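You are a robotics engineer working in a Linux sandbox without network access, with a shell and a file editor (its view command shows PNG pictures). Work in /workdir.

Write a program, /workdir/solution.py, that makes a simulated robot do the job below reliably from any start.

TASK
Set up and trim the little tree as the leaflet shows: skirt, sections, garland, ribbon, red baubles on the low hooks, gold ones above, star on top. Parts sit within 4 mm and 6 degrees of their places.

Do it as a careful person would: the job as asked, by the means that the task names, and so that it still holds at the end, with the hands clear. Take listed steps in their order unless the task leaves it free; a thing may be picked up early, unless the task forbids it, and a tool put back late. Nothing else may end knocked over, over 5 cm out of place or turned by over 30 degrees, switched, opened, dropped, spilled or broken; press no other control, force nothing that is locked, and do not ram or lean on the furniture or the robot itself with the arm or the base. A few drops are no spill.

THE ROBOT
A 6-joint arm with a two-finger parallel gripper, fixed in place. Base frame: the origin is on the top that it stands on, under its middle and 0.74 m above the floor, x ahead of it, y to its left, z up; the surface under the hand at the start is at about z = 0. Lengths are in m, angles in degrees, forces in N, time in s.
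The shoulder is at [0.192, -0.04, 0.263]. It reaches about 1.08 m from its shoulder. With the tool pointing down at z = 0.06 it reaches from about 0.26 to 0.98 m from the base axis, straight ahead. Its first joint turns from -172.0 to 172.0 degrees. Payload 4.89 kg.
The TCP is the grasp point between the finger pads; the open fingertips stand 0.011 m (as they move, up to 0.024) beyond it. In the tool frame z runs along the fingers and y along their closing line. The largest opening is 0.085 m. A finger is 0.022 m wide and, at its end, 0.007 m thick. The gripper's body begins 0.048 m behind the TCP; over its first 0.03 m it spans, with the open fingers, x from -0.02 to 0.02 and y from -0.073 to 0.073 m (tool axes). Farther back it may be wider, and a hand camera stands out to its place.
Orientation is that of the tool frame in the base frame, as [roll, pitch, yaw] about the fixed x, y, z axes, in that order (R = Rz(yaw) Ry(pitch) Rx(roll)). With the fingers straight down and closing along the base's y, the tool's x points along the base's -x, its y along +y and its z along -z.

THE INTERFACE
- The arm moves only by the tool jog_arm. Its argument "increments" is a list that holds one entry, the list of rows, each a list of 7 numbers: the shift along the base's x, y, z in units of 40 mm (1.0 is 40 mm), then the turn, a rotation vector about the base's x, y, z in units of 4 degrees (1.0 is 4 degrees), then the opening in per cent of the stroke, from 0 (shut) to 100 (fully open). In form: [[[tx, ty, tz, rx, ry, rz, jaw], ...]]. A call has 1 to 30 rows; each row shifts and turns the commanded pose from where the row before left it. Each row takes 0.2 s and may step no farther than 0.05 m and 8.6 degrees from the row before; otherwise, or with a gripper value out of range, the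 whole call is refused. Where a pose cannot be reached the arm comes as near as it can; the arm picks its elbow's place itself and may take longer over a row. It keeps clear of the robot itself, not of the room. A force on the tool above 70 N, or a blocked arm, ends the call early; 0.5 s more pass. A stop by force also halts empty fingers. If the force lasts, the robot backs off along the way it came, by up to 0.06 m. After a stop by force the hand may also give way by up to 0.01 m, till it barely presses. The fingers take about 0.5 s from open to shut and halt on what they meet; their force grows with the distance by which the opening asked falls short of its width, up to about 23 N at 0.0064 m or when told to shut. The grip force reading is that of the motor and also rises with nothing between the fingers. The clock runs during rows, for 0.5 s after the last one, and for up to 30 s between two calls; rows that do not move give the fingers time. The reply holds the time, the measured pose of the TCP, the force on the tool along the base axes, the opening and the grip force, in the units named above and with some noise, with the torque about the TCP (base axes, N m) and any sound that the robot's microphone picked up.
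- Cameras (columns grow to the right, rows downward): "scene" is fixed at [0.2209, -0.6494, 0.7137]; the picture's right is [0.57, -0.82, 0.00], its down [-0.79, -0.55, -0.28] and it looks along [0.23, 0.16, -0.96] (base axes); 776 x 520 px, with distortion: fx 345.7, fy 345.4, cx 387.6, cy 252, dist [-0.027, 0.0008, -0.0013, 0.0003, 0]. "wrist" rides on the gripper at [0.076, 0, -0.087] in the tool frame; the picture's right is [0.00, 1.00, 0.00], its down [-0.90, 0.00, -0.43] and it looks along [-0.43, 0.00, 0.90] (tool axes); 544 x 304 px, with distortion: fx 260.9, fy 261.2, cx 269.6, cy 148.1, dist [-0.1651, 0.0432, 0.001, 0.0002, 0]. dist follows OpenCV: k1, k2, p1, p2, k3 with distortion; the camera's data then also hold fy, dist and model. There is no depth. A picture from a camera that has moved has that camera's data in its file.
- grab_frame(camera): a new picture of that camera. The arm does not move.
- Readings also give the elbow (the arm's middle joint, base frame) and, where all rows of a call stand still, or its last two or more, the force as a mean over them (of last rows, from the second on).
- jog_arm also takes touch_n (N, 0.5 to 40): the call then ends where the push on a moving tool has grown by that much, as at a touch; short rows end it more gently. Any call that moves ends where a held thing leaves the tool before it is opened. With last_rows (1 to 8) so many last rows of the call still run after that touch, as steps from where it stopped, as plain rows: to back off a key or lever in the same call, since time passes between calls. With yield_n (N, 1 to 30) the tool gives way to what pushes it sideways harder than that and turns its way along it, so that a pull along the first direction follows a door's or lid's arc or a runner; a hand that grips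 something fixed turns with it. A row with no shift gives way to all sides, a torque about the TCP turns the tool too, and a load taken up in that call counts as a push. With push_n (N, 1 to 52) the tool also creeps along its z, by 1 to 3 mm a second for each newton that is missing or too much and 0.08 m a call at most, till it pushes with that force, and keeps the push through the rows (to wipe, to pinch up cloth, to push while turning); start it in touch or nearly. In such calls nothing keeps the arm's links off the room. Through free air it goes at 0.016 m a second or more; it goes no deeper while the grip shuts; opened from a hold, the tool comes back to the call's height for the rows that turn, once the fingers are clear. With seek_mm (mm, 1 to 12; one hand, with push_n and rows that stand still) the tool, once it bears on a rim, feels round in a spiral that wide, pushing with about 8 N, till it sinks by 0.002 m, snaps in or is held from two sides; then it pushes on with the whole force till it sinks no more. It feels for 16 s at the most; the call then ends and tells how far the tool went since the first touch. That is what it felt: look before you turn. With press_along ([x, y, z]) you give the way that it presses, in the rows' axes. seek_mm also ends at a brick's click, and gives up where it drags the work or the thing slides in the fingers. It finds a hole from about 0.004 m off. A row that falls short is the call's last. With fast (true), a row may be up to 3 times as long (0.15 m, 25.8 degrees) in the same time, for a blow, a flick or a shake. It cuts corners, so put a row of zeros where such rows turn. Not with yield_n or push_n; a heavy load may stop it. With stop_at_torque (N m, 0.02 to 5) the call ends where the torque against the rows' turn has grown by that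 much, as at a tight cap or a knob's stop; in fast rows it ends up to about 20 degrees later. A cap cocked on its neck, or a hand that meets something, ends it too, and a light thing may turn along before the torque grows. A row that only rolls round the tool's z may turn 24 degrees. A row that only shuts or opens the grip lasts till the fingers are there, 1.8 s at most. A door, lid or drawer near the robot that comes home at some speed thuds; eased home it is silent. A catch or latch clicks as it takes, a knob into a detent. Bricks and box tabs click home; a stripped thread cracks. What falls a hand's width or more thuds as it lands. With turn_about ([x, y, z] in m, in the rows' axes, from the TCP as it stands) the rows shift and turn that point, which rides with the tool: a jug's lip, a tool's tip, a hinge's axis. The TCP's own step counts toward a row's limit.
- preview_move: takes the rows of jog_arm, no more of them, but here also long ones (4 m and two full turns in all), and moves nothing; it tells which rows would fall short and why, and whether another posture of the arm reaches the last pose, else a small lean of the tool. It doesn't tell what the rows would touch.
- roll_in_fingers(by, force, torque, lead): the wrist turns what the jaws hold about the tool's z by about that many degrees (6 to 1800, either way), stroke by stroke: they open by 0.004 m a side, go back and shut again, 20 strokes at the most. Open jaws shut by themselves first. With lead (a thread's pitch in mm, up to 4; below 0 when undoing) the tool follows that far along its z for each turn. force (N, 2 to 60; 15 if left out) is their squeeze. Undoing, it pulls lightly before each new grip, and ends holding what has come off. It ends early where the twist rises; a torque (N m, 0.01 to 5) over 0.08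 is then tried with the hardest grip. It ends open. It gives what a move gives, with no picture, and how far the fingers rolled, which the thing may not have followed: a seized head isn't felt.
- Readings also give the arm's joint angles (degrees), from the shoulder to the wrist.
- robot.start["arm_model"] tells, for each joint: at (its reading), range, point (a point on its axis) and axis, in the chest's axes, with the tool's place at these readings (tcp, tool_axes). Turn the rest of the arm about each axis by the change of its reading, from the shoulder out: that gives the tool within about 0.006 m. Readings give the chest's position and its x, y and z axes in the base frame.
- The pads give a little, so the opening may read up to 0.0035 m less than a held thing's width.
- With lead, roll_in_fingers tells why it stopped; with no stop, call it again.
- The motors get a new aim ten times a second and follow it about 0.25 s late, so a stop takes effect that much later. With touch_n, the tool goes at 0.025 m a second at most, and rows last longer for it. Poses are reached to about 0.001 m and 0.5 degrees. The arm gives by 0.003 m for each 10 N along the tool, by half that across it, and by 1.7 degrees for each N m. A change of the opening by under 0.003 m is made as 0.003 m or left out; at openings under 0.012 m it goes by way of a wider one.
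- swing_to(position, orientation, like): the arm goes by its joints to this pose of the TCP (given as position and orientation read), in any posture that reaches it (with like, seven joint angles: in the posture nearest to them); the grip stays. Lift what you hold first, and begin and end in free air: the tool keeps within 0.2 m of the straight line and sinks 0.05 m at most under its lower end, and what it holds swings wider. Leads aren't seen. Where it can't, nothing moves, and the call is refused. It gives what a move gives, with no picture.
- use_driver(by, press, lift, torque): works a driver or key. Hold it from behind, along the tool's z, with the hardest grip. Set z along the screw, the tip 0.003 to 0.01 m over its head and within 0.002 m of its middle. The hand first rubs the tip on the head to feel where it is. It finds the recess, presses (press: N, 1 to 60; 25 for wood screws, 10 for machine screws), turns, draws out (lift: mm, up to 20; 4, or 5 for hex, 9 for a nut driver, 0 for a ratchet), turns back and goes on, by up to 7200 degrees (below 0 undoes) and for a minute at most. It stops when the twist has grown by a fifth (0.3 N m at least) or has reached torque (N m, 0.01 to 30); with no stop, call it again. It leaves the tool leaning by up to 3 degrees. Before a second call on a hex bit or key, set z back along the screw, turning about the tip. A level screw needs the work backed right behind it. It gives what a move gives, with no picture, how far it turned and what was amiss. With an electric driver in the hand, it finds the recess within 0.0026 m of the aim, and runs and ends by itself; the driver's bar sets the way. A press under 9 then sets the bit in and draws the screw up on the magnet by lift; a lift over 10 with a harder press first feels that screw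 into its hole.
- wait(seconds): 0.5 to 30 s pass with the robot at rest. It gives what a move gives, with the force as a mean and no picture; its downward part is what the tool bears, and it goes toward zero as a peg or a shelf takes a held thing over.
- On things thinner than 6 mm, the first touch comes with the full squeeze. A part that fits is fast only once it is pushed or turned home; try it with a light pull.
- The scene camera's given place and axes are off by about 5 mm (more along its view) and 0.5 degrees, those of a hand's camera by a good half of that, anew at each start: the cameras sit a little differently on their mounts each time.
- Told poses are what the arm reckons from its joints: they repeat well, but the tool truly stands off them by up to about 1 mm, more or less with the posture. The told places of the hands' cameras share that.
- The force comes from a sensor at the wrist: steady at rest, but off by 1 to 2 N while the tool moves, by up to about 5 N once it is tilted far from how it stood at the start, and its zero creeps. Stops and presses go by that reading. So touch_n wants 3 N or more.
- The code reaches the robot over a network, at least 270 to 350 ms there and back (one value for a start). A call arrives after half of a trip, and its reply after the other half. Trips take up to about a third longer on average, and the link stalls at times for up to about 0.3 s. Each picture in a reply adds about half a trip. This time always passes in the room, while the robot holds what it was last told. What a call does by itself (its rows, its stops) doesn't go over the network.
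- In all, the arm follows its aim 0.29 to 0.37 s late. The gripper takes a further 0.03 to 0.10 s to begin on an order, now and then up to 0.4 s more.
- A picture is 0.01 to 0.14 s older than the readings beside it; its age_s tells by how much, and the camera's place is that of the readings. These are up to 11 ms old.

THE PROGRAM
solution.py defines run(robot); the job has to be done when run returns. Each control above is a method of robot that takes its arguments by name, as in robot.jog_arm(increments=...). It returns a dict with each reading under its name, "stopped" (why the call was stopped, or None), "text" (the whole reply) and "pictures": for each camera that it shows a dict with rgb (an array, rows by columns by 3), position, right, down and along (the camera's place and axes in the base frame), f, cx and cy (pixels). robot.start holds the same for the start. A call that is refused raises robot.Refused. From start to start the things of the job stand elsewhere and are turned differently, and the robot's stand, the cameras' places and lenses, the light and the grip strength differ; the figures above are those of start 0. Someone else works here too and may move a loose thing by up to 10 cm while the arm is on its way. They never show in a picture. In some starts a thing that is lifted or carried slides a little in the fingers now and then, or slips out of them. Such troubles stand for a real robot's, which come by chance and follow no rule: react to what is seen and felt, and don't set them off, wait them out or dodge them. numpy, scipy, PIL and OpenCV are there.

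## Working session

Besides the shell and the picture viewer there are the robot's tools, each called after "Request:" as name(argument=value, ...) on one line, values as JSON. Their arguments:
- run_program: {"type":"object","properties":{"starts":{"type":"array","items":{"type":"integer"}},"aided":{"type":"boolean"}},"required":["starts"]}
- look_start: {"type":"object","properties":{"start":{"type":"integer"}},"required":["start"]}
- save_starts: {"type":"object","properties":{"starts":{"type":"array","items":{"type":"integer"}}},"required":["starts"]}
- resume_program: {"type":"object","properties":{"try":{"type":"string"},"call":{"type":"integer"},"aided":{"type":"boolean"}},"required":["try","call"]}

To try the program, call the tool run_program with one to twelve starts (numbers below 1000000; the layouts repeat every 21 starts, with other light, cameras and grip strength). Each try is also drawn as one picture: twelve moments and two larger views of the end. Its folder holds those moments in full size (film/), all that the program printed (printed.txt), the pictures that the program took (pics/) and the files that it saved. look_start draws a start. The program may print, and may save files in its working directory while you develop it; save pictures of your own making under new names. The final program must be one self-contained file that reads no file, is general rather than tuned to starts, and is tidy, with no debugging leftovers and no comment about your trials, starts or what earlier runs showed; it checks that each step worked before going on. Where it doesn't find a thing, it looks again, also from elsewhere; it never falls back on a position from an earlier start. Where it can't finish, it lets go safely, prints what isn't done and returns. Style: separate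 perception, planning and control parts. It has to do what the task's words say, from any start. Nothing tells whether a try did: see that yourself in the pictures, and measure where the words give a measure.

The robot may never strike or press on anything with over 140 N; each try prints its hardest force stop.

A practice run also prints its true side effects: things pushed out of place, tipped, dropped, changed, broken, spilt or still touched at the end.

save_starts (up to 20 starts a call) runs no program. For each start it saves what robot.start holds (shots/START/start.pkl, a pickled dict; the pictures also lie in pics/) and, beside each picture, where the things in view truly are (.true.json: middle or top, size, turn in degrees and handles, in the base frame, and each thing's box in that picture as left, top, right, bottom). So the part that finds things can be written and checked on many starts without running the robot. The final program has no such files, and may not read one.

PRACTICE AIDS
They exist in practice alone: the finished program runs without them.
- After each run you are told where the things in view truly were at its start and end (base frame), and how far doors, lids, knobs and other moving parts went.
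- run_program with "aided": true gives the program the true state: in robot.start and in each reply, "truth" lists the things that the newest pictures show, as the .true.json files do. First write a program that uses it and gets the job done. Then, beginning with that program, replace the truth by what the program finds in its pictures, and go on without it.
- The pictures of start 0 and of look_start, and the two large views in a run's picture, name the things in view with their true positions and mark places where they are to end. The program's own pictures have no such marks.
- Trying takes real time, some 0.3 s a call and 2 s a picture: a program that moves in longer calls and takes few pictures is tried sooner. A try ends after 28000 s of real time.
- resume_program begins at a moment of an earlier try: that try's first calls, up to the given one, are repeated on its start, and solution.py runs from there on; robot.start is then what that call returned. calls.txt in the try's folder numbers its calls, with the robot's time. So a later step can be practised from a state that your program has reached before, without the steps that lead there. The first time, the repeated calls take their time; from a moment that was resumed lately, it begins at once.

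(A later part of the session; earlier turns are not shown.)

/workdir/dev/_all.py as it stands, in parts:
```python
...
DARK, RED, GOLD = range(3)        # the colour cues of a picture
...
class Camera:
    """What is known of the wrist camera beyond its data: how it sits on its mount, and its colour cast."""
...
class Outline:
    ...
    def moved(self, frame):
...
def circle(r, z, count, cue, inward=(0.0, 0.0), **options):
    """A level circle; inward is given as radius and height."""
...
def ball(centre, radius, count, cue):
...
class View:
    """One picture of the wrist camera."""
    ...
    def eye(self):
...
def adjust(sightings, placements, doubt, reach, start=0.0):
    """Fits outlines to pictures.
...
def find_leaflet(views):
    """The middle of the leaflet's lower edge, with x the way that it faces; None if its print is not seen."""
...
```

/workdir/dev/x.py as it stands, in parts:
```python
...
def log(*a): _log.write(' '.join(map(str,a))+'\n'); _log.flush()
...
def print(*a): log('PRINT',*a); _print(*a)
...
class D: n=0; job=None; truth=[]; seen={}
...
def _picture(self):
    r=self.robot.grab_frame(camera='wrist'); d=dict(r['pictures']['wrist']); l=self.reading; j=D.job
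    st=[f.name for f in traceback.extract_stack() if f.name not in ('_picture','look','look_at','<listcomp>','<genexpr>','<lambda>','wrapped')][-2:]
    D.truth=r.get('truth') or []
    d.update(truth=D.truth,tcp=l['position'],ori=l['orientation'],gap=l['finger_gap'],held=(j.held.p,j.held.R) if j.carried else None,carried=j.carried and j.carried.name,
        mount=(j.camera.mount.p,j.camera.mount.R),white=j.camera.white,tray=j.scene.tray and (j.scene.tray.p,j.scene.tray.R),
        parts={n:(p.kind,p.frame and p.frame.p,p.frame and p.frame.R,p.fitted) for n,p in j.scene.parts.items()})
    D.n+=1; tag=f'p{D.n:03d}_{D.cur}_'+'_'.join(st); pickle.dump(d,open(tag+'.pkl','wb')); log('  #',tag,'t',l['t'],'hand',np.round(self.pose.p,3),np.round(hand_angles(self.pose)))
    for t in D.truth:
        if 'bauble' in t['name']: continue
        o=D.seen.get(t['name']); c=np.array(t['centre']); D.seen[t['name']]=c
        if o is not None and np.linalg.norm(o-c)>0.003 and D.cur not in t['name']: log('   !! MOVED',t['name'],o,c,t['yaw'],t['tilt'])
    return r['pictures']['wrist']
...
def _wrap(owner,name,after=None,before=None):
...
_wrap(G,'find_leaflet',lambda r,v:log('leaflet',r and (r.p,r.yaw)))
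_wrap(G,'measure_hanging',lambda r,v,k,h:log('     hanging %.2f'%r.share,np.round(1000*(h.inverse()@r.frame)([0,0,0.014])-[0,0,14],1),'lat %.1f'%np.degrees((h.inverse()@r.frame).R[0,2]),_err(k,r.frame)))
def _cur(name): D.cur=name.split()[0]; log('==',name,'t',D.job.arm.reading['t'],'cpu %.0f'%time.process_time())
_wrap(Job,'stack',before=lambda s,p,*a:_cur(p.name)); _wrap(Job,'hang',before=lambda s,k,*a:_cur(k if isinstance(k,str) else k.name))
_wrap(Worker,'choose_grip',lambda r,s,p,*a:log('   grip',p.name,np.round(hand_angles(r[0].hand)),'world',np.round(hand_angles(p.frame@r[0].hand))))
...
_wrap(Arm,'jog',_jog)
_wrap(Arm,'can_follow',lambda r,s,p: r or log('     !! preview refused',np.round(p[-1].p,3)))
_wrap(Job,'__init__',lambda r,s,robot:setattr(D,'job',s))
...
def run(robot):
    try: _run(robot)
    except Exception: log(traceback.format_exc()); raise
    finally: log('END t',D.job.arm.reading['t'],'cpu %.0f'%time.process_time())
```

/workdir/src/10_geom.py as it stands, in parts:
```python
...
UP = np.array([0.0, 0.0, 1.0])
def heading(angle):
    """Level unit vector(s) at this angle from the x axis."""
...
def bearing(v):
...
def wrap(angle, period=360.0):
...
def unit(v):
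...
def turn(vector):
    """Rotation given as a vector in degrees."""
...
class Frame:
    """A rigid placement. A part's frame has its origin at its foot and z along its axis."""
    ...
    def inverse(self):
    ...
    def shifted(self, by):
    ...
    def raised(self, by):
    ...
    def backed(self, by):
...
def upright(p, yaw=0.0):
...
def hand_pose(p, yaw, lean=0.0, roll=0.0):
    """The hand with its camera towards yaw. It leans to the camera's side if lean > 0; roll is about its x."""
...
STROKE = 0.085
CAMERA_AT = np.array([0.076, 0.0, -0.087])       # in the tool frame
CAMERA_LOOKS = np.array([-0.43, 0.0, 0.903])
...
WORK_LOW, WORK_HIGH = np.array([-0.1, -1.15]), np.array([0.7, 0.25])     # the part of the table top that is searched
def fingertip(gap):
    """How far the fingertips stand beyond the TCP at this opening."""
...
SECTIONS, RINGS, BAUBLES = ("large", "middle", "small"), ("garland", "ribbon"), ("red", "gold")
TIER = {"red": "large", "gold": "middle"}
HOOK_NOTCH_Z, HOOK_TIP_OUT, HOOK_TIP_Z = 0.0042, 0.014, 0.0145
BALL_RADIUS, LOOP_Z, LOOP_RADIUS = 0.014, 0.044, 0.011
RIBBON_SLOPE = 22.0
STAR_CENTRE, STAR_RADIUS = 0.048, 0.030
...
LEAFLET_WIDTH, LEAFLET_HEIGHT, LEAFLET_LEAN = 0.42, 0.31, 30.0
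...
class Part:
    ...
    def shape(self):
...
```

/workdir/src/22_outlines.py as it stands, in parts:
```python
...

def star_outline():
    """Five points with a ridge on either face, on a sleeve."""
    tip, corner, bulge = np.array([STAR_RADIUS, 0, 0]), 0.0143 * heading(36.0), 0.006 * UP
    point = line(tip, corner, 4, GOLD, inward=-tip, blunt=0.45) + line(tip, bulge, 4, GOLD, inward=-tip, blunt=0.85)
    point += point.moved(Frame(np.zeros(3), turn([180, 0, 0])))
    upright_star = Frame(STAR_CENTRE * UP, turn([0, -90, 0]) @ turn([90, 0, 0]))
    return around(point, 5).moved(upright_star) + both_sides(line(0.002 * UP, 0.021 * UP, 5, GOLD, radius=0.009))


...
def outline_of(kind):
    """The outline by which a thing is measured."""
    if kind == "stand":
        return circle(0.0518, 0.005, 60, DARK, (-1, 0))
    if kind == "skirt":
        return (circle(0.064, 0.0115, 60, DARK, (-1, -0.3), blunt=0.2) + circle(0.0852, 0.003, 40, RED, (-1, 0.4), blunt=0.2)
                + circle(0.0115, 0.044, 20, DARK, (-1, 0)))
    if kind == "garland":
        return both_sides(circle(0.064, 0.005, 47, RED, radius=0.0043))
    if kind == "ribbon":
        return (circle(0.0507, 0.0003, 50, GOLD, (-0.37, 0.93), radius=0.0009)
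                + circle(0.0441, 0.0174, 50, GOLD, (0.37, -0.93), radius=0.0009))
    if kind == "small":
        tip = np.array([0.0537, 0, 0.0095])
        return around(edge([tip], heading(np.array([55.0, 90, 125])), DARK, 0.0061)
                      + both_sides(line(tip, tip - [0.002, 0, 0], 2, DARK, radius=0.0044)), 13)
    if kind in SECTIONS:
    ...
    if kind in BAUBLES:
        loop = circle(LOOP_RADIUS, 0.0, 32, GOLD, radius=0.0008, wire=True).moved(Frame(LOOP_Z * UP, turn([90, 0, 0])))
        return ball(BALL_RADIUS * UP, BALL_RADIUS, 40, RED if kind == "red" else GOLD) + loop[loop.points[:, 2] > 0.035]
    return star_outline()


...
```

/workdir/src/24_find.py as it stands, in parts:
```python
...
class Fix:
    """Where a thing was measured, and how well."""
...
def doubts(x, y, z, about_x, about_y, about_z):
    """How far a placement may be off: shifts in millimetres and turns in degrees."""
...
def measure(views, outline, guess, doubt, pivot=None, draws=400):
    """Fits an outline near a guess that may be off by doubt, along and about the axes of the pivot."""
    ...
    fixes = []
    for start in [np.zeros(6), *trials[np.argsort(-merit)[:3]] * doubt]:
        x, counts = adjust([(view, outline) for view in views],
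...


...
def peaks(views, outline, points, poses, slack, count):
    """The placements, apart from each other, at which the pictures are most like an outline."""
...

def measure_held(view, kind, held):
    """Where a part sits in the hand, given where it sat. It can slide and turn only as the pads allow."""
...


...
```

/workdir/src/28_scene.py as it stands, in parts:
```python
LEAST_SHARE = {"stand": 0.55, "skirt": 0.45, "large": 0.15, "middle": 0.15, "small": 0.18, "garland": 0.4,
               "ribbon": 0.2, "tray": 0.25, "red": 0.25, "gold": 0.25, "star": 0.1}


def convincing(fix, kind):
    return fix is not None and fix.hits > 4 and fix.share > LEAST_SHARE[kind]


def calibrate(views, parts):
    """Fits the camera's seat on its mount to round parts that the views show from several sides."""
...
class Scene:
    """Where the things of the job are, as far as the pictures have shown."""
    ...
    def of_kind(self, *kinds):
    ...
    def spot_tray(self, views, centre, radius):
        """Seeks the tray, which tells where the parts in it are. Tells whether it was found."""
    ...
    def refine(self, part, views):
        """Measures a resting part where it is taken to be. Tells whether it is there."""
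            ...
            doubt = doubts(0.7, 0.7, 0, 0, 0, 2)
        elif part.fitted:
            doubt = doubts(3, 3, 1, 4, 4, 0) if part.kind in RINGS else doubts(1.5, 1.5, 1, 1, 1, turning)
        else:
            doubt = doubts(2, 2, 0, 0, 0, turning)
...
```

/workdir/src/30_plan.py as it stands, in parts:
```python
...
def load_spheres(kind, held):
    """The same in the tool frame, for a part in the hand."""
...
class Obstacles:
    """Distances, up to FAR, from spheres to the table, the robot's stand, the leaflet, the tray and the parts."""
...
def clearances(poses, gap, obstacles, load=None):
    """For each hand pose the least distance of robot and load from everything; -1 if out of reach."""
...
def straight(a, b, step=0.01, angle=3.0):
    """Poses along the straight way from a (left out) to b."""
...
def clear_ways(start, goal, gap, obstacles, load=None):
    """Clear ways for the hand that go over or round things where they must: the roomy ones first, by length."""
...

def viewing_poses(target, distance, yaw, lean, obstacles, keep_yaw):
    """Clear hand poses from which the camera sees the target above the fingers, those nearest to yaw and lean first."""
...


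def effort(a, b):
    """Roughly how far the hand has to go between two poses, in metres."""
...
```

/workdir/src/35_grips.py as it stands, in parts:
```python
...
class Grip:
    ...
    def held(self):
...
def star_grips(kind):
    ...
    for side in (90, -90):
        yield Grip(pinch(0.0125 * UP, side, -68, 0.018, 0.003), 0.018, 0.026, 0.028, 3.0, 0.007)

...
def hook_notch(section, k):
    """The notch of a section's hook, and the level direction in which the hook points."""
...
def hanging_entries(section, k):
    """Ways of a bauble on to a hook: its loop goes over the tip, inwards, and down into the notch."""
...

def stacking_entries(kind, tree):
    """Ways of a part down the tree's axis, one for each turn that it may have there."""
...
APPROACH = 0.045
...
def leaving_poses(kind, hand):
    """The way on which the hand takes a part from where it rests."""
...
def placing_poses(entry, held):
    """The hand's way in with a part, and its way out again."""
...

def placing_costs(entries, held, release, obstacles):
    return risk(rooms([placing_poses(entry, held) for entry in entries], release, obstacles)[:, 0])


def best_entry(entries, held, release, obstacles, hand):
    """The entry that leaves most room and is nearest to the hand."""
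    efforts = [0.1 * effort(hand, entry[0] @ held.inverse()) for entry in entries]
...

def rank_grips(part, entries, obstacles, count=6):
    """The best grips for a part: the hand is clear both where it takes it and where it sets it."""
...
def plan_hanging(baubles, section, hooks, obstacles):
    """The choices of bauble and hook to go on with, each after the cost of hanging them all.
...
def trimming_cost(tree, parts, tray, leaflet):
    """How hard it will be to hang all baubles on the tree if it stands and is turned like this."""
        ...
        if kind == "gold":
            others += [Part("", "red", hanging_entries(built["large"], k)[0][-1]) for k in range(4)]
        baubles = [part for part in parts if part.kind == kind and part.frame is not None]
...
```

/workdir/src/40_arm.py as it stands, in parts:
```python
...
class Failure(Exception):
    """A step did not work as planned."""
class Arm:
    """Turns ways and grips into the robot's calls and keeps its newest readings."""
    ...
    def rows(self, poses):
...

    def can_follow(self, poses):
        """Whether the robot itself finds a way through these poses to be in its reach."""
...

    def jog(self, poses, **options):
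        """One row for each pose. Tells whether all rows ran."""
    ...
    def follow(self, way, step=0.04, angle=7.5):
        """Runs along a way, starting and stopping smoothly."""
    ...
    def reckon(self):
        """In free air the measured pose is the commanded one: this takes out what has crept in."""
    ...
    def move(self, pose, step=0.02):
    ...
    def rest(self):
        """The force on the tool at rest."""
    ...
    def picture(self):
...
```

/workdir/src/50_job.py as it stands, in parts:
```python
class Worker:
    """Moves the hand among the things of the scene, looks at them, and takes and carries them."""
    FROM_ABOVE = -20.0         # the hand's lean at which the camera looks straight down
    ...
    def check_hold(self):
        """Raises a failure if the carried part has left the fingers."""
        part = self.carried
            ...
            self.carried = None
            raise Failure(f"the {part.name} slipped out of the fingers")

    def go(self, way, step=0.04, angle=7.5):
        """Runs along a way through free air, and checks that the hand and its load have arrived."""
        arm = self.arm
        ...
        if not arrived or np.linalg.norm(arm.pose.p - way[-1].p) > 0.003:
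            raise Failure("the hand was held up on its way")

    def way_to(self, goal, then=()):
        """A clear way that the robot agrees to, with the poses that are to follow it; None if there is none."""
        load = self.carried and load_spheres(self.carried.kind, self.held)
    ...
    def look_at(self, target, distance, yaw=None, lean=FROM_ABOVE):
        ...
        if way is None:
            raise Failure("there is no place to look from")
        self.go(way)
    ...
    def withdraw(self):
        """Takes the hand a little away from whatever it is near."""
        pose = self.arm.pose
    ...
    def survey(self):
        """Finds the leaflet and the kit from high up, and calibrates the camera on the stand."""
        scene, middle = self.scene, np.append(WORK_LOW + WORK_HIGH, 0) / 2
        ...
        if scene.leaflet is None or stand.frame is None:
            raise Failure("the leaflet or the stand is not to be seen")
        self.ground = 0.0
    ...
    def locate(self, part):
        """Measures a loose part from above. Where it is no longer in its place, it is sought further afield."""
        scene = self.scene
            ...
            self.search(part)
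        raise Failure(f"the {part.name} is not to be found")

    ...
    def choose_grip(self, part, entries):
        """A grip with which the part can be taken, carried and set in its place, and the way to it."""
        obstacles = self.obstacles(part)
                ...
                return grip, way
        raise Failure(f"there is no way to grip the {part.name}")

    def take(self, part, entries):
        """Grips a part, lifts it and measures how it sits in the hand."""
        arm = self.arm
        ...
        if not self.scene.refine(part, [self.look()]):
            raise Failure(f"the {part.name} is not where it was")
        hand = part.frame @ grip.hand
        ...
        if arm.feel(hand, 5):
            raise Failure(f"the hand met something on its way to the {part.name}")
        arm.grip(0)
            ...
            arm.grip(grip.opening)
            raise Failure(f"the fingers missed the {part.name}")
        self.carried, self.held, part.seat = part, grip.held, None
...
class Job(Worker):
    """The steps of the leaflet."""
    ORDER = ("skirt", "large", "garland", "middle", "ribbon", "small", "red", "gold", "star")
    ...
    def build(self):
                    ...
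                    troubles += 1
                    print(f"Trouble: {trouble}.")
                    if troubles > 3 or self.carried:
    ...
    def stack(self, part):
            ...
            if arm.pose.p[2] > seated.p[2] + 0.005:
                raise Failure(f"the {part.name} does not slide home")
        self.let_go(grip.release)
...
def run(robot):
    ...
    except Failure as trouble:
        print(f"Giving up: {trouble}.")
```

```bash
cd /workdir && python3 - <<'EOF'
s=open('src/30_plan.py').read()
old=s[s.index('def viewing_poses('):s.index('def effort(')]
new='''def viewing_poses(target, distance, yaw, lean, obstacles, loose_yaw=None):
    """Clear hand poses from which the camera sees the target above the fingers, the best first.

    They look as nearly as they can like a hand at yaw and lean. With loose_yaw only the line of sight
    counts, and the hand rather stays near that yaw.
    """
    sight = CAMERA_AT + distance * turn([0, 6, 0]) @ CAMERA_LOOKS
    poses = [hand_pose(target, yaw + a, b) for a in np.arange(-180, 180, 15) for b in lean % 10 + np.arange(-60, 51, 10)]
    poses = [pose.shifted(-pose.R @ sight) for pose in poses]
    line_of_sight, wanted = unit(sight - CAMERA_AT), hand_pose(target, yaw, lean)

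    def cost(pose):
        askew = np.degrees(np.linalg.norm((pose.R - wanted.R) @ line_of_sight))
        return askew + (0.5 * abs(wrap(pose.yaw - yaw)) if loose_yaw is None else 0.04 * abs(wrap(pose.yaw - loose_yaw)) + 0.2 * pose.R[2, 2] * 57)

    return sorted((pose for pose, room in zip(poses, clearances(poses, STROKE, obstacles)) if room > 0.015), key=cost)


'''.replace(" + 0.2 * pose.R[2, 2] * 57","")
s=s.replace(old,new); open('src/30_plan.py','w').write(s)

s=open('src/35_grips.py').read()
old=s[s.index('def best_entry('):s.index('def rank_grips(')]
new='''def rank_entries(entries, held, release, obstacles, hand):
    """Those entries that are clear, the roomiest and the nearest to the hand first."""
    costs = placing_costs(entries, held, release, obstacles) + [0.1 * effort(hand, entry[0] @ held.inverse()) for entry in entries]
    return [entries[k] for k in np.argsort(costs) if np.isfinite(costs[k])]


def eased_entries(entries, held, grip, obstacles, hand):
    """Clear entries for a bauble that sits aslant in the hand. Where room is short, it goes on its hook aslant."""
    slant = Rotation.from_matrix(grip.held.R.T @ held.R).as_rotvec(degrees=True)
    top, ranked = upright((LOOP_Z + LOOP_RADIUS) * UP), []
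    for share, entry in product((0.0, 0.3, 0.6, 1.0), entries):
        entry = [frame @ top @ Frame(np.zeros(3), turn(share * slant)) @ top.inverse() for frame in entry]
        ranked.append((placing_costs([entry], held, grip.release, obstacles)[0] + 0.1 * share * np.linalg.norm(slant), entry))
    return [entry for cost, entry in sorted(ranked, key=lambda item: item[0]) if np.isfinite(cost)]


'''.replace(", obstacles, hand):\n    \"\"\"Clear entries for a bauble",", obstacles):\n    \"\"\"Clear entries for a bauble")
s=s.replace(old,new).replace("0.028, 3.0, 0.007)","0.028, 1.5, 0.007)"); open('src/35_grips.py','w').write(s)

s=open('src/24_find.py').read()
old=s[s.index('def measure_held('):]
new='''def support(views, outline, frame):
    """How well the pictures bear out an outline in a given place."""
    return measure(views, outline, frame, doubts(0, 0, 0, 0, 0, 0), draws=0)


def measure_held(view, kind, held, wider=1.0):
    """Where a part sits in the hand, given where it sat. It can slide and turn only as the pads allow."""
    part, closing = view.hand @ held, view.hand.R[:, 1]
    across = unit(np.cross(closing, part.R[:, 2]))
    pivot = Frame(view.hand([0, 0, fingertip(view.gap) - 0.005]), np.column_stack([across, closing, np.cross(across, closing)]))
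    if kind in BAUBLES:
        pivot, doubt = Frame(part(BALL_RADIUS * UP), pivot.R), doubts(1.2, 0.4, 1.2, 5, 4, 4)
    else:
        doubt = doubts(2.5, 1, 2.5, 3, 6, 3) if kind in RINGS else doubts(1.5, 0.5, 1.5, 0.7, 3, 3)
    fix = measure([view], outline_of(kind), part, doubt * [wider, 1, wider, 1, wider, wider], pivot, int(400 * wider ** 2))
    return replace(fix, frame=view.hand.inverse() @ fix.frame)


def measure_hanging(view, kind, hung):
    """How a bauble hangs on its hook. It can lean to either side of the wire and hardly any other way."""
    return measure([view], outline_of(kind), hung, doubts(3, 1.2, 1, 1, 3, 3), hung.raised(BALL_RADIUS))


def measure_section(views, kind, frame):
    """A section on the tree, where it is free to turn."""
    outline = outline_of(kind)
    turns = [upright(np.zeros(3), frame.yaw + yaw) for yaw in np.arange(-45, 45, 0.75)]
    guess = (peaks(views, outline, frame.p[None], turns, 0.001, 1) + [frame])[0]
    fixes = [measure(views, outline, start, doubts(1.5, 1.5, 0.7, 0, 0, 1.5)) for start in (frame, guess)]
    return max(fixes, key=lambda fix: fix.hits)
'''
s=s.replace(old,new)
s=s.replace('''    for start in [np.zeros(6), *trials''','''    for start in [np.zeros(6), *trials''')
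open('src/24_find.py','w').write(s)
EOF
python3 - <<'EOF'
s=open('/workdir/src/24_find.py').read()
old=s[s.index('def support('):s.index('def measure_held(')]
s=s.replace(old,'''def support(views, outline, frame):
    """How well the pictures bear out an outline in a given place."""
    _, counts = adjust([(view, outline) for view in views], lambda _: [view.eye.inverse() @ frame for view in views], np.ones(0), 1.5)
    return Fix(frame, *counts.sum(0))


''')
open('/workdir/src/24_find.py','w').write(s)
s=open('/workdir/src/22_outlines.py').read()
s=s.replace('''        loop = circle(LOOP_RADIUS, 0.0, 32, GOLD, radius=0.0008, wire=True).moved(Frame(LOOP_Z * UP, turn([90, 0, 0])))
        return ball(BALL_RADIUS * UP, BALL_RADIUS, 40, RED if kind == "red" else GOLD) + loop[loop.points[:, 2] > 0.035]
''','''        return ball(BALL_RADIUS * UP, BALL_RADIUS, 40, RED if kind == "red" else GOLD) + loop_outline()
''')
s=s.replace('''def star_outline():''','''def loop_outline():
    loop = circle(LOOP_RADIUS, 0.0, 32, GOLD, radius=0.0008, wire=True).moved(Frame(LOOP_Z * UP, turn([90, 0, 0])))
    return loop[loop.points[:, 2] > 0.035]


def star_outline():''')
open('/workdir/src/22_outlines.py','w').write(s)
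EOF
cat > src/50_worker.py <<'EOF'


class Worker:
    """Moves the hand among the things of the scene, looks at them, and takes and carries them."""
    FROM_ABOVE = -20.0         # the hand's lean at which the camera looks straight down

    def __init__(self, robot):
        self.arm = Arm(robot)
        self.scene = Scene()
        self.camera = Camera()
        self.ground = 0.0      # nothing is planned below this height
        self.carried = None    # the part in the hand
        self.grip = self.held = self.origin = None     # how it was gripped, how it sits now, and how it rested before

    # --- Moving ---

    def obstacles(self, *without):
        parts = [part for part in self.scene.parts.values() if part is not self.carried and part not in without]
        return Obstacles(parts, self.scene.tray, self.scene.leaflet, self.ground)

    @property
    def load(self):
        return self.carried and load_spheres(self.carried.kind, self.held)

    def check_hold(self):
        """Raises a failure if the carried part has left the fingers."""
        part = self.carried
        if part and self.arm.gap < 0.002:
            part.frame, self.carried = upright((self.arm.pose @ self.held).p * [1, 1, 0]), None
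            raise Failure(f"the {part.name} slipped out of the fingers")

    def go(self, way, step=0.04, angle=7.5):
        """Runs along a way through free air, and checks that the hand and its load have arrived."""
        arm = self.arm
        arrived = arm.follow(way, step, angle)
        if arrived and np.linalg.norm(arm.pose.p - way[-1].p) > 0.0012:
            arm.rest()
        arm.reckon()
        self.check_hold()
        if not arrived or np.linalg.norm(arm.pose.p - way[-1].p) > 0.003:
            raise Failure("the hand was held up on its way")

    def feel(self, pose, force):
        """Creeps to a pose till it meets something, and tells how far short of it the hand is then."""
        self.arm.feel(pose, force)
        self.check_hold()
        return float(np.linalg.norm(self.arm.pose.p - pose.p))

    def way_to(self, goal, then=()):
        """A clear way that the robot agrees to, with the poses that are to follow it; None if there is none."""
        gap = self.arm.gap if self.carried else max(self.arm.gap, self.arm.opening)
        if not self.arm.can_reach([goal, *then]):
            return None
        ways = clear_ways(self.arm.pose, goal, gap, self.obstacles(), self.load)
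        return next((way for way in islice(ways, 5) if self.arm.can_follow(way, then)), None)

    def withdraw(self):
        """Takes the hand a little away from whatever it is near."""
        self.arm.reckon()
        pose = self.arm.pose
        ways = [straight(pose, end, 0.005) for end in (pose.backed(0.04), pose.raised(0.04), pose.backed(0.03).raised(0.02))]
        best = max(ways, key=lambda way: np.minimum(clearances(way, self.arm.gap, self.obstacles(), self.load), 0.01).mean())
        self.arm.feel(best[-1], 10, 0.005)
        self.arm.reckon()

    # --- Looking ---

    def look(self):
        return View(self.arm.picture(), self.arm.pose, self.arm.gap, self.camera)

    def look_at(self, target, distance, yaw=0.0, lean=FROM_ABOVE, keep_yaw=False):
        poses = viewing_poses(np.array(target), distance, yaw, lean, self.obstacles(), None if keep_yaw else self.arm.pose.yaw)
        way = next(filter(None, map(self.way_to, poses[:24:3])), None)
        if way is None:
            raise Failure("there is no place to look from")
        self.go(way)
        return self.look()

    def overview(self, yaw, x=0.33):
        return [self.look_at([x, y, 0], 0.48, yaw, -10, True) for y in (-0.8, -0.45, -0.1)]

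    def survey(self):
        """Finds the leaflet and the kit from high up, and calibrates the camera on the stand."""
        scene = self.scene
        self.go([self.arm.pose.raised(max(0.0, 0.37 - self.arm.pose.p[2]))])
        self.ground = LEAFLET_HEIGHT * np.cos(np.radians(LEAFLET_LEAN)) - 0.02
        views = []
        for yaw, x in ((180, 0.33), (90, 0.25), (-90, 0.4)):
            views += self.overview(yaw, x)
            for part in scene.parts.values():
                if part.frame is None and part.seat is None:
                    scene.spot(part, views[-3:], *EVERYWHERE)
            if scene.tray is None:
                scene.spot_tray(views[-3:], *EVERYWHERE)
            if all(part.frame is not None for part in scene.parts.values()):
                break
        for sideways in ((-0.55, -0.75), (-0.9, -0.7, -0.5), (-0.6, -0.4, -0.2)):
            scene.leaflet = scene.leaflet or find_leaflet([self.look_at([0.05, y, 0.08], 0.5, 0, 15, True) for y in sideways])
        stand = scene.parts["stand"]
        if scene.leaflet is None or stand.frame is None:
            raise Failure("the leaflet or the stand is not to be seen")
        self.ground = 0.0
        close = [self.look_at(stand.frame.p, 0.25, yaw, 0, True) for yaw in (0, 90, 180, -120)]
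        calibrate(views + close, [stand])
        for part in scene.parts.values():
            if part.frame is not None and part.seat is None:
                scene.refine(part, views + close * (part is stand))
        scene.spot_tray(views, *EVERYWHERE)

    def locate(self, part):
        """Measures a loose part from above. Where it is no longer in its place, it is sought further afield."""
        scene = self.scene
        for _ in range(4):
            if part.frame is not None:
                before = scene.tray.p if part.seat else part.frame.p
                views = [self.look_at(before, 0.26 if part.seat else 0.2 + 1.1 * part.shape.radius)]
                found = scene.spot_tray(views, before, 0.13) if part.seat else scene.spot(part, views, before, 0.13)
                if found and np.linalg.norm((scene.tray if part.seat else part.frame).p - before) < 0.02:
                    return
                if found:
                    continue
            self.search(part)
        raise Failure(f"the {part.name} is not to be found")

    def search(self, part):
        scene = self.scene
        spot = scene.spot_tray if part.seat else lambda *where: scene.spot(part, *where)
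        if part.frame is not None and spot([self.look_at(part.frame.p, 0.45)], part.frame.p, 0.25):
            return
        if not any(spot(self.overview(yaw), *EVERYWHERE) for yaw in (180, 90)):
            raise Failure(f"the {part.name} is not to be found")

    # --- Handling ---

    def choose_grip(self, part, entries):
        """A grip with which the part can be taken, carried and set in its place, and the way to it."""
        obstacles = self.obstacles(part)
        for grip in rank_grips(part, entries, obstacles, 10):
            hand = part.frame @ grip.hand
            taking = [hand] + leaving_poses(part.kind, hand)
            self.arm.opening = grip.opening
            way = self.way_to(hand.backed(APPROACH), taking)
            for entry in rank_entries(entries, grip.held, grip.release, obstacles, hand)[:3 * bool(way)]:
                placing = placing_poses(entry, grip.held)
                carrying = next(clear_ways(taking[-1], placing[0], grip.width, obstacles, load_spheres(part.kind, grip.held)), None)
                if carrying and self.arm.can_follow(way + taking + carrying, placing):
                    return grip, way
        raise Failure(f"there is no way to grip the {part.name}")

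    def take(self, part, entries):
        """Grips a part, lifts it and measures how it sits in the hand."""
        arm = self.arm
        grip, way = self.choose_grip(part, entries)
        self.go(way)
        if not self.scene.refine(part, [self.look()]):
            raise Failure(f"the {part.name} is not where it was")
        hand = part.frame @ grip.hand
        self.go([hand.backed(0.02)], 0.02, 5)
        if self.feel(hand, 5) > 0.002:
            raise Failure(f"the hand met something on its way to the {part.name}")
        arm.grip(0)
        if abs(arm.gap - grip.width) > 0.003 or arm.gap < 0.002:
            arm.grip(grip.opening)
            raise Failure(f"the fingers missed the {part.name}")
        self.carried, self.grip, self.held, self.origin = part, grip, grip.held, replace(part)
        part.seat, part.hook, part.fitted = None, None, False
        self.go(leaving_poses(part.kind, hand), 0.01)
        self.gauge()

    def gauge(self):
        """Measures how the carried part sits in the hand."""
        view, kind = self.look(), self.carried.kind
        near, far = (measure_held(view, kind, self.held, wider) for wider in (1.0, 3.0))
        fix = far if far.hits > 1.3 * near.hits + 2 else near
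        if convincing(fix, kind):
            self.held = fix.frame

    def hand_for(self, frame):
        return frame @ self.held.inverse()

    def bring(self, entries):
        """Carries the part to the start of the first of these entries that can be reached."""
        for entry in entries[:6]:
            placing = placing_poses(entry, self.held)
            way = self.way_to(placing[0], placing[1:])
            if way:
                self.go(way)
                self.gauge()
                return entry
        raise Failure(f"there is no way to carry the {self.carried.name}")

    def let_go(self):
        part, arm = self.carried, self.arm
        self.check_hold()
        part.frame, self.carried = arm.pose @ self.held, None
        if self.grip.sink and arm.pose.p[2] > 0.1:
            arm.grip(self.grip.width + 0.003)
            arm.move(arm.aim.raised(-self.grip.sink), 0.004)
        arm.grip(self.grip.release)
        self.go([arm.aim.backed(APPROACH)], 0.008, 5)

    def put_back(self):
        """Sets the carried part down where it was taken."""
        part, origin = self.carried, self.origin
        self.bring([[origin.frame.raised(0.03), origin.frame]])
        self.feel(self.hand_for(origin.frame.raised(-0.002)), 8)
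        self.let_go()
        part.frame, part.seat, part.hook = origin.frame, origin.seat, origin.hook
EOF
cat > src/55_job.py <<'EOF'


class Job(Worker):
    """The steps of the leaflet."""
    ORDER = ("skirt", "large", "garland", "middle", "ribbon", "small", "red", "gold", "star")
    RING_SLACK = 0.0025        # a ring that lies further off the trunk's axis is set again

    def __init__(self, robot):
        super().__init__(robot)
        self.tree_yaw = 0.0

    @property
    def tree(self):
        return upright(self.scene.parts["stand"].frame.p * [1, 1, 0], self.tree_yaw)

    def build(self):
        scene = self.scene
        self.survey()
        self.tree_yaw = min(np.arange(0, 90, 10.0), key=lambda yaw: trimming_cost(
            upright(self.tree.p, yaw), scene.parts.values(), scene.tray, scene.leaflet))
        for kind in self.ORDER:
            self.do_step(kind)
        self.inspect()

    def do_step(self, kind):
        troubles, parts = 0, self.scene.of_kind(kind)
        while not all(part.fitted for part in parts):
            try:
                if kind in BAUBLES:
                    self.hang(kind)
                elif kind in RINGS:
                    self.lay_ring(parts[0])
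                else:
                    self.stack(parts[0])
            except Failure as trouble:
                troubles += 1
                print(f"Trouble: {trouble}.")
                self.withdraw()
                if self.carried:
                    self.put_back()
                if troubles > 3:
                    raise

    def bring_to_tree(self, part):
        entries = stacking_entries(part.kind, self.tree)
        self.take(part, entries)
        return self.bring(rank_entries(entries, self.held, self.grip.release, self.obstacles(), self.arm.pose))

    def stack(self, part):
        """Slides a part on to the peg of the one below."""
        self.locate(part)
        entry = self.bring_to_tree(part)
        self.go([self.hand_for(entry[0])], 0.005, 5)
        for shift in [np.zeros(3), *(0.004 * heading(np.arange(0, 360, 60)))]:
            seated = self.hand_for(entry[-1]).shifted(shift)
            self.go([seated.raised(part.shape.sleeve + 0.004)], 0.005, 5)
            short = self.feel(seated.raised(-0.007), 12) - 0.007
            if short < 0.004:
                break
            self.go([Frame(self.arm.pose.p + (part.shape.sleeve + 0.004 - short) * UP, seated.R)], 0.005, 5)
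        else:
            raise Failure(f"the {part.name} does not slide home")
        if short < -0.0055:
            raise Failure(f"there is nothing under the {part.name}")
        self.let_go()
        part.frame = upright(self.tree(part.shape.seat * UP), part.frame.yaw)
        if not self.is_in_place(part):
            raise Failure(f"the {part.name} is not in its place")
        part.fitted = True
        if part.kind == "large":
            self.tree_yaw = part.frame.yaw

    def is_in_place(self, part):
        """Looks at a stacked part, from a second side too if need be."""
        for turned in (0, 1):
            if part.kind == "star":
                view = self.look_at(part.frame(STAR_CENTRE * UP), 0.22, part.frame.yaw + 90 + 180 * turned, 30)
            elif part.kind == "small":
                view = self.look_at(part.frame(0.03 * UP), 0.3, 180 + 90 * turned, 30)
            else:
                view = self.look_at(part.frame.p, 0.2 + 1.1 * part.shape.radius, 90, self.FROM_ABOVE + 25 * turned)
            if self.scene.confirm(part, view):
                return True
        return False

    def lay_ring(self, part):
        """Lays a ring round the trunk, and sets it again while it lies off the middle."""
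        below = self.scene.parts[BED[part.kind]]
        self.locate(part)
        aim = np.zeros(3)
        for _ in range(4):
            entry = self.bring_to_tree(part)
            seated = self.hand_for(entry[-1]).shifted(aim)
            self.go([self.hand_for(entry[0]), seated.raised(0.01)], 0.01, 5)
            self.feel(seated, 4)
            self.let_go()
            part.frame = upright(self.tree(part.shape.seat * UP), part.frame.yaw)
            view = self.look_at(part.frame.p, 0.2 + 0.9 * below.shape.radius)
            self.scene.confirm(below, view)
            if not self.scene.confirm(part, view):
                raise Failure(f"the {part.name} is not in its place")
            off = (part.frame.p - below.frame.p) * [1, 1, 0]
            if np.linalg.norm(off) < self.RING_SLACK:
                part.fitted = True
                return
            aim = aim - 0.4 * off
        raise Failure(f"the {part.name} does not stay in the middle")

    def look_at_hook(self, section, hook):
        notch, out = hook_notch(section, hook)
        return self.look_at(notch, 0.22, bearing(out), 5)

    def hang(self, kind):
        """Hangs one more bauble of a kind."""
        scene, section = self.scene, self.scene.parts[TIER[kind]]
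        loose = [part for part in scene.of_kind(kind) if not part.fitted]
        free = [k for k in range(4) if k not in [part.hook for part in scene.of_kind(kind)]]
        _, part, hook = plan_hanging(loose, section, free, self.obstacles(*loose))[0]
        if not scene.confirm(section, self.look_at_hook(section, hook)):
            raise Failure(f"the hooks of the {section.name} are not to be seen")
        self.locate(part)
        entries = hanging_entries(section, hook)
        self.take(part, entries)
        entry = self.bring(eased_entries(entries, self.held, self.grip, self.obstacles()))
        self.go([self.hand_for(frame) for frame in entry], 0.004)
        self.let_go()
        part.frame = hung_frame(section, hook)
        if not scene.confirm(part, self.look()):
            raise Failure(f"the {part.name} does not hang on its hook")
        part.hook, part.fitted = hook, True

    def inspect(self):
        scene = self.scene
        for hook in range(4):
            notch, out = hook_notch(scene.parts["large"], hook)
            view = self.look_at(notch, 0.26, bearing(out), 30)
            for part in scene.of_kind(*BAUBLES):
                if part.frame.p @ out > notch @ out - 0.06:
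                    scene.confirm(part, view)


def run(robot):
    job = Job(robot)
    try:
        job.build()
    except Failure as trouble:
        print(f"Giving up: {trouble}.")
EOF
rm src/50_job.py
python3 - <<'EOF'
s=open('/workdir/src/28_scene.py').read()
s=s.replace('''def convincing(''','''EVERYWHERE = np.append(WORK_LOW + WORK_HIGH, 0) / 2, np.linalg.norm(WORK_HIGH - WORK_LOW) / 2      # centre and radius


def convincing(''').replace('"star": 0.1}\n\n\nEVERY','"star": 0.1}\nEVERY')
s=s.replace('''        elif part.fitted:
            doubt = doubts(3, 3, 1, 4, 4, 0) if part.kind in RINGS else doubts(1.5, 1.5, 1, 1, 1, turning)
''','''        elif part.frame.p[2] > 0.05:
            doubt = doubts(2, 2, 1, 2, 2, 0)
''')
s+='''
    def confirm(self, part, view):
        """Measures a part that should be in its place on the tree. Tells whether it is there."""
        if part.kind in BAUBLES:
            fix = measure_hanging(view, part.kind, part.frame)
        elif part.shape.hook:
            fix = measure_section([view], part.kind, part.frame)
        else:
            doubt = doubts(4, 4, 1, 2, 2, 0) if part.kind in RINGS else doubts(1.5, 1.5, 1, 0, 0, 3 * bool(part.shape.period))
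            fix = measure([view], outline_of(part.kind), part.frame, doubt)
        if convincing(fix, part.kind):
            part.frame = fix.frame
        return convincing(fix, part.kind)
'''
open('/workdir/src/28_scene.py','w').write(s)
s=open('/workdir/src/10_geom.py').read()
s=s.replace('TIER = {"red": "large", "gold": "middle"}\n','TIER = {"red": "large", "gold": "middle"}\nBED = {"garland": "large", "ribbon": "middle"}\n')
open('/workdir/src/10_geom.py','w').write(s)
s=open('/workdir/src/35_grips.py').read()
s=s.replace('''def stacking_entries(''','''def hung_frame(section, k):
    return hanging_entries(section, k)[0][-1].raised(-0.0015)


def stacking_entries(''').replace('hanging_entries(built["large"], k)[0][-1]','hung_frame(built["large"], k)')
open('/workdir/src/35_grips.py','w').write(s)
s=open('/workdir/src/40_arm.py').read()
old=s[s.index('    def can_follow('):s.index('    def jog(')]
s=s.replace(old,'''    def can_follow(self, way, then=()):
        """Whether the robot itself finds a way, and the poses that follow it, to be in its reach."""
        poses = [way[k] for k in np.unique(np.linspace(0, len(way) - 1, 30 - len(then)).round().astype(int))]
        try:
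            return "fall short" not in self.robot.preview_move(increments=[self.rows(poses + list(then))])["text"]
        except self.robot.Refused:
            return False

''')
open('/workdir/src/40_arm.py','w').write(s)
s=open('/workdir/src/50_worker.py').read()
s=s.replace('''        if not self.arm.can_reach([goal, *then]):
            return None
''','')
open('/workdir/src/50_worker.py','w').write(s)
s=open('/workdir/dev/x.py').read()
s=s.replace("_wrap(Job,'stack',","_wrap(Job,'lay_ring',before=lambda s,p,*a:_cur(p.name)); _wrap(Job,'inspect',before=lambda s:_cur('final')); _wrap(Job,'stack',")
s=s.replace("lambda r,s,p: r or","lambda r,s,p,*a: r or")
s=s.replace("""        o=D.seen.get(t['name']); c=np.array(t['centre']); D.seen[t['name']]=c
        if o is not None and np.linalg.norm(o-c)>0.003 and D.cur not in t['name']: log('   !! MOVED',t['name'],o,c,t['yaw'],t['tilt'])""",
"""        o=D.seen.get(t['name']); c=np.array([*t['centre'],t['yaw']]); D.seen[t['name']]=c
        if o is not None and (np.linalg.norm((o-c)[:3])>0.0025 or abs(wrap((o-c)[3]))>2.5) and D.cur not in t['name']: log('   !! MOVED',tag,t['name'],np.round((c-o)*[1e3,1e3,1e3,1]),t.get('tilt'))
    for t in D.truth:
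        if 'bauble' in t['name'] and t['centre'][2]>0.045 and D.cur=='final': D.final[(t['name'],round(t['centre'][0],2),round(t['centre'][1],2))]=t['tilt']""")
s=s.replace("seen={}","seen={}; final={}").replace("    finally: log(","    finally: log('FINAL bauble tilts',list(D.final.values())); log(")
s=s.replace("_wrap(G,'measure_hanging',lambda r,v,k,h:log('     hanging","_wrap(G,'measure_hanging',lambda r,v,k,h:log('     hung")
open('/workdir/dev/x.py','w').write(s)
EOF
dev/mk.sh dev/x.py
```

```text
(no output)
```

Request:
run_program(starts=[0,9,13,14], aided=true)

```text
start 0: the program ran to its end; ended at 145 s after 82 calls; force stops 0; side effects: none; picture: runs/019_start0/film.png
truly, at the start (base frame, m): little tree stand middle [0.369, -0.496, 0.047], turned 82.0 degrees; mini red bauble middle [0.247, -0.433, 0.034], turned 110.0 degrees; mini red bauble middle [0.231, -0.39, 0.034], turned 110.0 degrees; large tree section middle [0.298, -0.888, 0.047], turned 93.0 degrees; mini red bauble middle [0.216, -0.346, 0.034], turned 110.0 degrees; mini red bauble middle [0.2, -0.303, 0.034], turned 110.0 degrees; small tree section middle [0.47, -0.042, 0.05], turned 102.0 degrees; mini gold bauble middle [0.204, -0.449, 0.034], turned 110.0 degrees; mini gold bauble middle [0.188, -0.405, 0.034], turned 110.0 degrees; wired bead garland middle [0.204, -0.636, 0.005], turned 84.0 degrees; mini gold bauble middle [0.172, -0.362, 0.034], turned 110.0 degrees; mini gold bauble middle [0.157, -0.319, 0.034], turned 110.0 degrees; middle tree section middle [0.419, -0.277, 0.044], turned 91.0 degrees; wired ribbon hoop middle [0.302, -0.06, 0.009], turned 53.0 degrees; star topper middle [0.161, -0.264, 0.049], turned 110.0 degrees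; little tree skirt middle [0.388, -0.665, 0.022], turned 84.0 degrees
truly, at the end (base frame, m): little tree stand middle [0.369, -0.496, 0.047], turned 82.0 degrees; mini red bauble middle [0.247, -0.433, 0.034], turned 110.0 degrees; large tree section middle [0.298, -0.888, 0.047], turned 93.0 degrees; small tree section middle [0.47, -0.042, 0.05], turned 102.0 degrees; mini gold bauble middle [0.204, -0.449, 0.034], turned 110.0 degrees; wired bead garland middle [0.204, -0.636, 0.005], turned 84.0 degrees; wired ribbon hoop middle [0.302, -0.06, 0.009], turned 53.0 degrees; little tree skirt middle [0.377, -0.631, 0.026], turned 89.0 degrees; bauble holder middle [0.194, -0.354, 0.014], turned 110.0 degrees; tree leaflet middle [-0.002, -0.798, 0.133], turned 93.0 degrees
Trouble: the skirt slipped out of the fingers.
Trouble: the skirt slipped out of the fingers.
Trouble: the skirt is not where it was.
Trouble: the skirt is not where it was.
Giving up: the skirt is not where it was.

start 9: the program ran to its end; ended at 613 s after 311 calls; force stops 1, the hardest at 70 N; side effects: none; picture: runs/019_start9/film.png
truly, at the start (base frame, m): little tree stand middle [0.292, -0.491, 0.047], turned 113.0 degrees; mini red bauble middle [0.21, -0.36, 0.034], turned 96.0 degrees; mini red bauble middle [0.206, -0.314, 0.034], turned 96.0 degrees; large tree section middle [0.297, -0.923, 0.047], turned 109.0 degrees; mini red bauble middle [0.201, -0.268, 0.034], turned 96.0 degrees; mini red bauble middle [0.196, -0.223, 0.034], turned 96.0 degrees; small tree section middle [0.449, -0.056, 0.05], turned 96.0 degrees; mini gold bauble middle [0.165, -0.365, 0.034], turned 96.0 degrees; mini gold bauble middle [0.16, -0.319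, 0.034], turned 96.0 degrees; wired bead garland middle [0.222, -0.662, 0.005], turned 91.0 degrees; mini gold bauble middle [0.155, -0.273, 0.034], turned 96.0 degrees; mini gold bauble middle [0.15, -0.228, 0.034], turned 96.0 degrees; middle tree section middle [0.405, -0.272, 0.044], turned 86.0 degrees; wired ribbon hoop middle [0.187, -0.064, 0.009], turned 93.0 degrees; star topper middle [0.167, -0.175, 0.049], turned 96.0 degrees; little tree skirt middle [0.431, -0.671, 0.022], turned 89.0 degrees
truly, at the end (base frame, m): little tree stand middle [0.292, -0.491, 0.047], turned 113.0 degrees; mini red bauble middle [0.211, -0.358, 0.034], turned 97.0 degrees; mini red bauble middle [0.272, -0.373, 0.051], turned -173.0 degrees; large tree section middle [0.293, -0.491, 0.117], turned 100.0 degrees; mini red bauble middle [0.411, -0.47, 0.051], turned 99.0 degrees; mini red bauble middle [0.195, -0.221, 0.034], turned 97.0 degrees; small tree section middle [0.293, -0.491, 0.262], turned 93.0 degrees; mini gold bauble middle [0.166, -0.363, 0.034], turned 97.0 degrees; mini gold bauble middle [0.161, -0.318, 0.034], turned 97.0 degrees; wired bead garland middle [0.292, -0.491, 0.109], turned 101.0 degrees; mini gold bauble middle [0.155, -0.272, 0.034], turned 97.0 degrees; mini gold bauble middle [0.15, -0.226, 0.034], turned 97.0 degrees; middle tree section middle [0.293, -0.491, 0.188], turned 99.0 degrees; wired ribbon hoop middle [0.292, -0.492, 0.184], turned -56.0 degrees; star topper middle [0.167, -0.174, 0.049], turned 97.0 degrees; little tree skirt middle [0.292, -0.491, 0.023], turned 84.0 degrees
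Trouble: the fingers missed the middle section.
Trouble: there is no way to carry the red bauble 2.
Trouble: there is no way to carry the red bauble 2.
Trouble: the hand was held up on its way.
Trouble: there is no way to grip the red bauble 1.
Giving up: there is no way to grip the red bauble 1.

start 13: the program ran to its end; ended at 855 s after 400 calls; force stops 0; side effects: none; picture: runs/019_start13/film.png
truly, at the start (base frame, m): little tree stand middle [0.281, -0.496, 0.047], turned 66.0 degrees; mini red bauble middle [0.196, -0.348, 0.034], turned 72.0 degrees; mini red bauble middle [0.21, -0.304, 0.034], turned 72.0 degrees; large tree section middle [0.37, -0.919, 0.047], turned 87.0 degrees; mini red bauble middle [0.224, -0.26, 0.034], turned 72.0 degrees; mini red bauble middle [0.238, -0.216, 0.034], turned 72.0 degrees; small tree section middle [0.459, -0.058, 0.05], turned 104.0 degrees; mini gold bauble middle [0.152, -0.334, 0.034], turned 72.0 degrees; mini gold bauble middle [0.166, -0.29, 0.034], turned 72.0 degrees; wired bead garland middle [0.23, -0.681, 0.005], turned 81.0 degrees; mini gold bauble middle [0.18, -0.246, 0.034], turned 72.0 degrees; mini gold bauble middle [0.194, -0.202, 0.034], turned 72.0 degrees; middle tree section middle [0.431, -0.29, 0.044], turned 90.0 degrees; wired ribbon hoop middle [0.202, -0.036, 0.009], turned 65.0 degrees; star topper middle [0.231, -0.161, 0.049], turned 72.0 degrees; little tree skirt middle [0.435, -0.675, 0.022], turned 90.0 degrees
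truly, at the end (base frame, m): mini red bauble middle [0.361, -0.587, 0.051], turned 41.0 degrees; large tree section middle [0.282, -0.497, 0.117], turned 131.0 degrees; mini red bauble middle [0.373, -0.417, 0.051], turned 130.0 degrees; mini red bauble middle [0.203, -0.406, 0.051], turned -139.0 degrees; small tree section middle [0.282, -0.497, 0.262], turned 109.0 degrees; mini gold bauble middle [0.218, -0.426, 0.125], turned -141.0 degrees; mini gold bauble middle [0.346, -0.568, 0.125], turned 42.0 degrees; wired bead garland middle [0.28, -0.497, 0.11], turned 19.0 degrees; mini gold bauble middle [0.211, -0.561, 0.125], turned -46.0 degrees; mini gold bauble middle [0.353, -0.433, 0.125], turned 132.0 degrees; middle tree section middle [0.282, -0.497, 0.188], turned 132.0 degrees; wired ribbon hoop middle [0.284, -0.495, 0.184], turned -78.0 degrees; star topper middle [0.281, -0.497, 0.333], turned 130.0 degrees; little tree skirt middle [0.281, -0.496, 0.023], turned 84.0 degrees; bauble holder middle [0.2, -0.257, 0.014], turned 72.0 degrees

start 14: the program ran to its end; ended at 808 s after 406 calls; force stops 0; side effects: mini star is still touched; picture: runs/019_start14/film.png
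truly, at the start (base frame, m): little tree stand middle [0.287, -0.516, 0.047], turned 98.0 degrees; large tree section middle [0.341, -0.907, 0.047], turned 96.0 degrees; small tree section middle [0.46, -0.06, 0.05], turned 82.0 degrees; wired bead garland middle [0.223, -0.665, 0.005], turned 86.0 degrees; middle tree section middle [0.425, -0.285, 0.044], turned 90.0 degrees; wired ribbon hoop middle [0.253, -0.069, 0.009], turned 72.0 degrees; star topper middle [0.244, -0.211, 0.049], turned 88.0 degrees; little tree skirt middle [0.453, -0.66, 0.022], turned 91.0 degrees; bauble holder middle [0.241, -0.307, 0.014], turned 88.0 degrees
truly, at the end (base frame, m): large tree section middle [0.287, -0.516, 0.117], turned 90.0 degrees; mini red bauble middle [0.287, -0.637, 0.051], turned 0.0 degrees; mini red bauble middle [0.287, -0.395, 0.051], turned 180.0 degrees; small tree section middle [0.287, -0.518, 0.262], turned 78.0 degrees; mini gold bauble middle [0.192, -0.525, 0.125], turned 96.0 degrees; wired bead garland middle [0.286, -0.516, 0.11], turned 42.0 degrees; mini gold bauble middle [0.278, -0.421, 0.125], turned -176.0 degrees; mini gold bauble middle [0.295, -0.611, 0.125], turned 5.0 degrees; middle tree section middle [0.287, -0.516, 0.188], turned 95.0 degrees; wired ribbon hoop middle [0.288, -0.516, 0.184], turned -93.0 degrees; star topper middle [0.283, -0.52, 0.403], turned 14.0 degrees; little tree skirt middle [0.287, -0.516, 0.023], turned 85.0 degrees
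Trouble: the star does not slide home.
Giving up: there is no way to carry the star.
```

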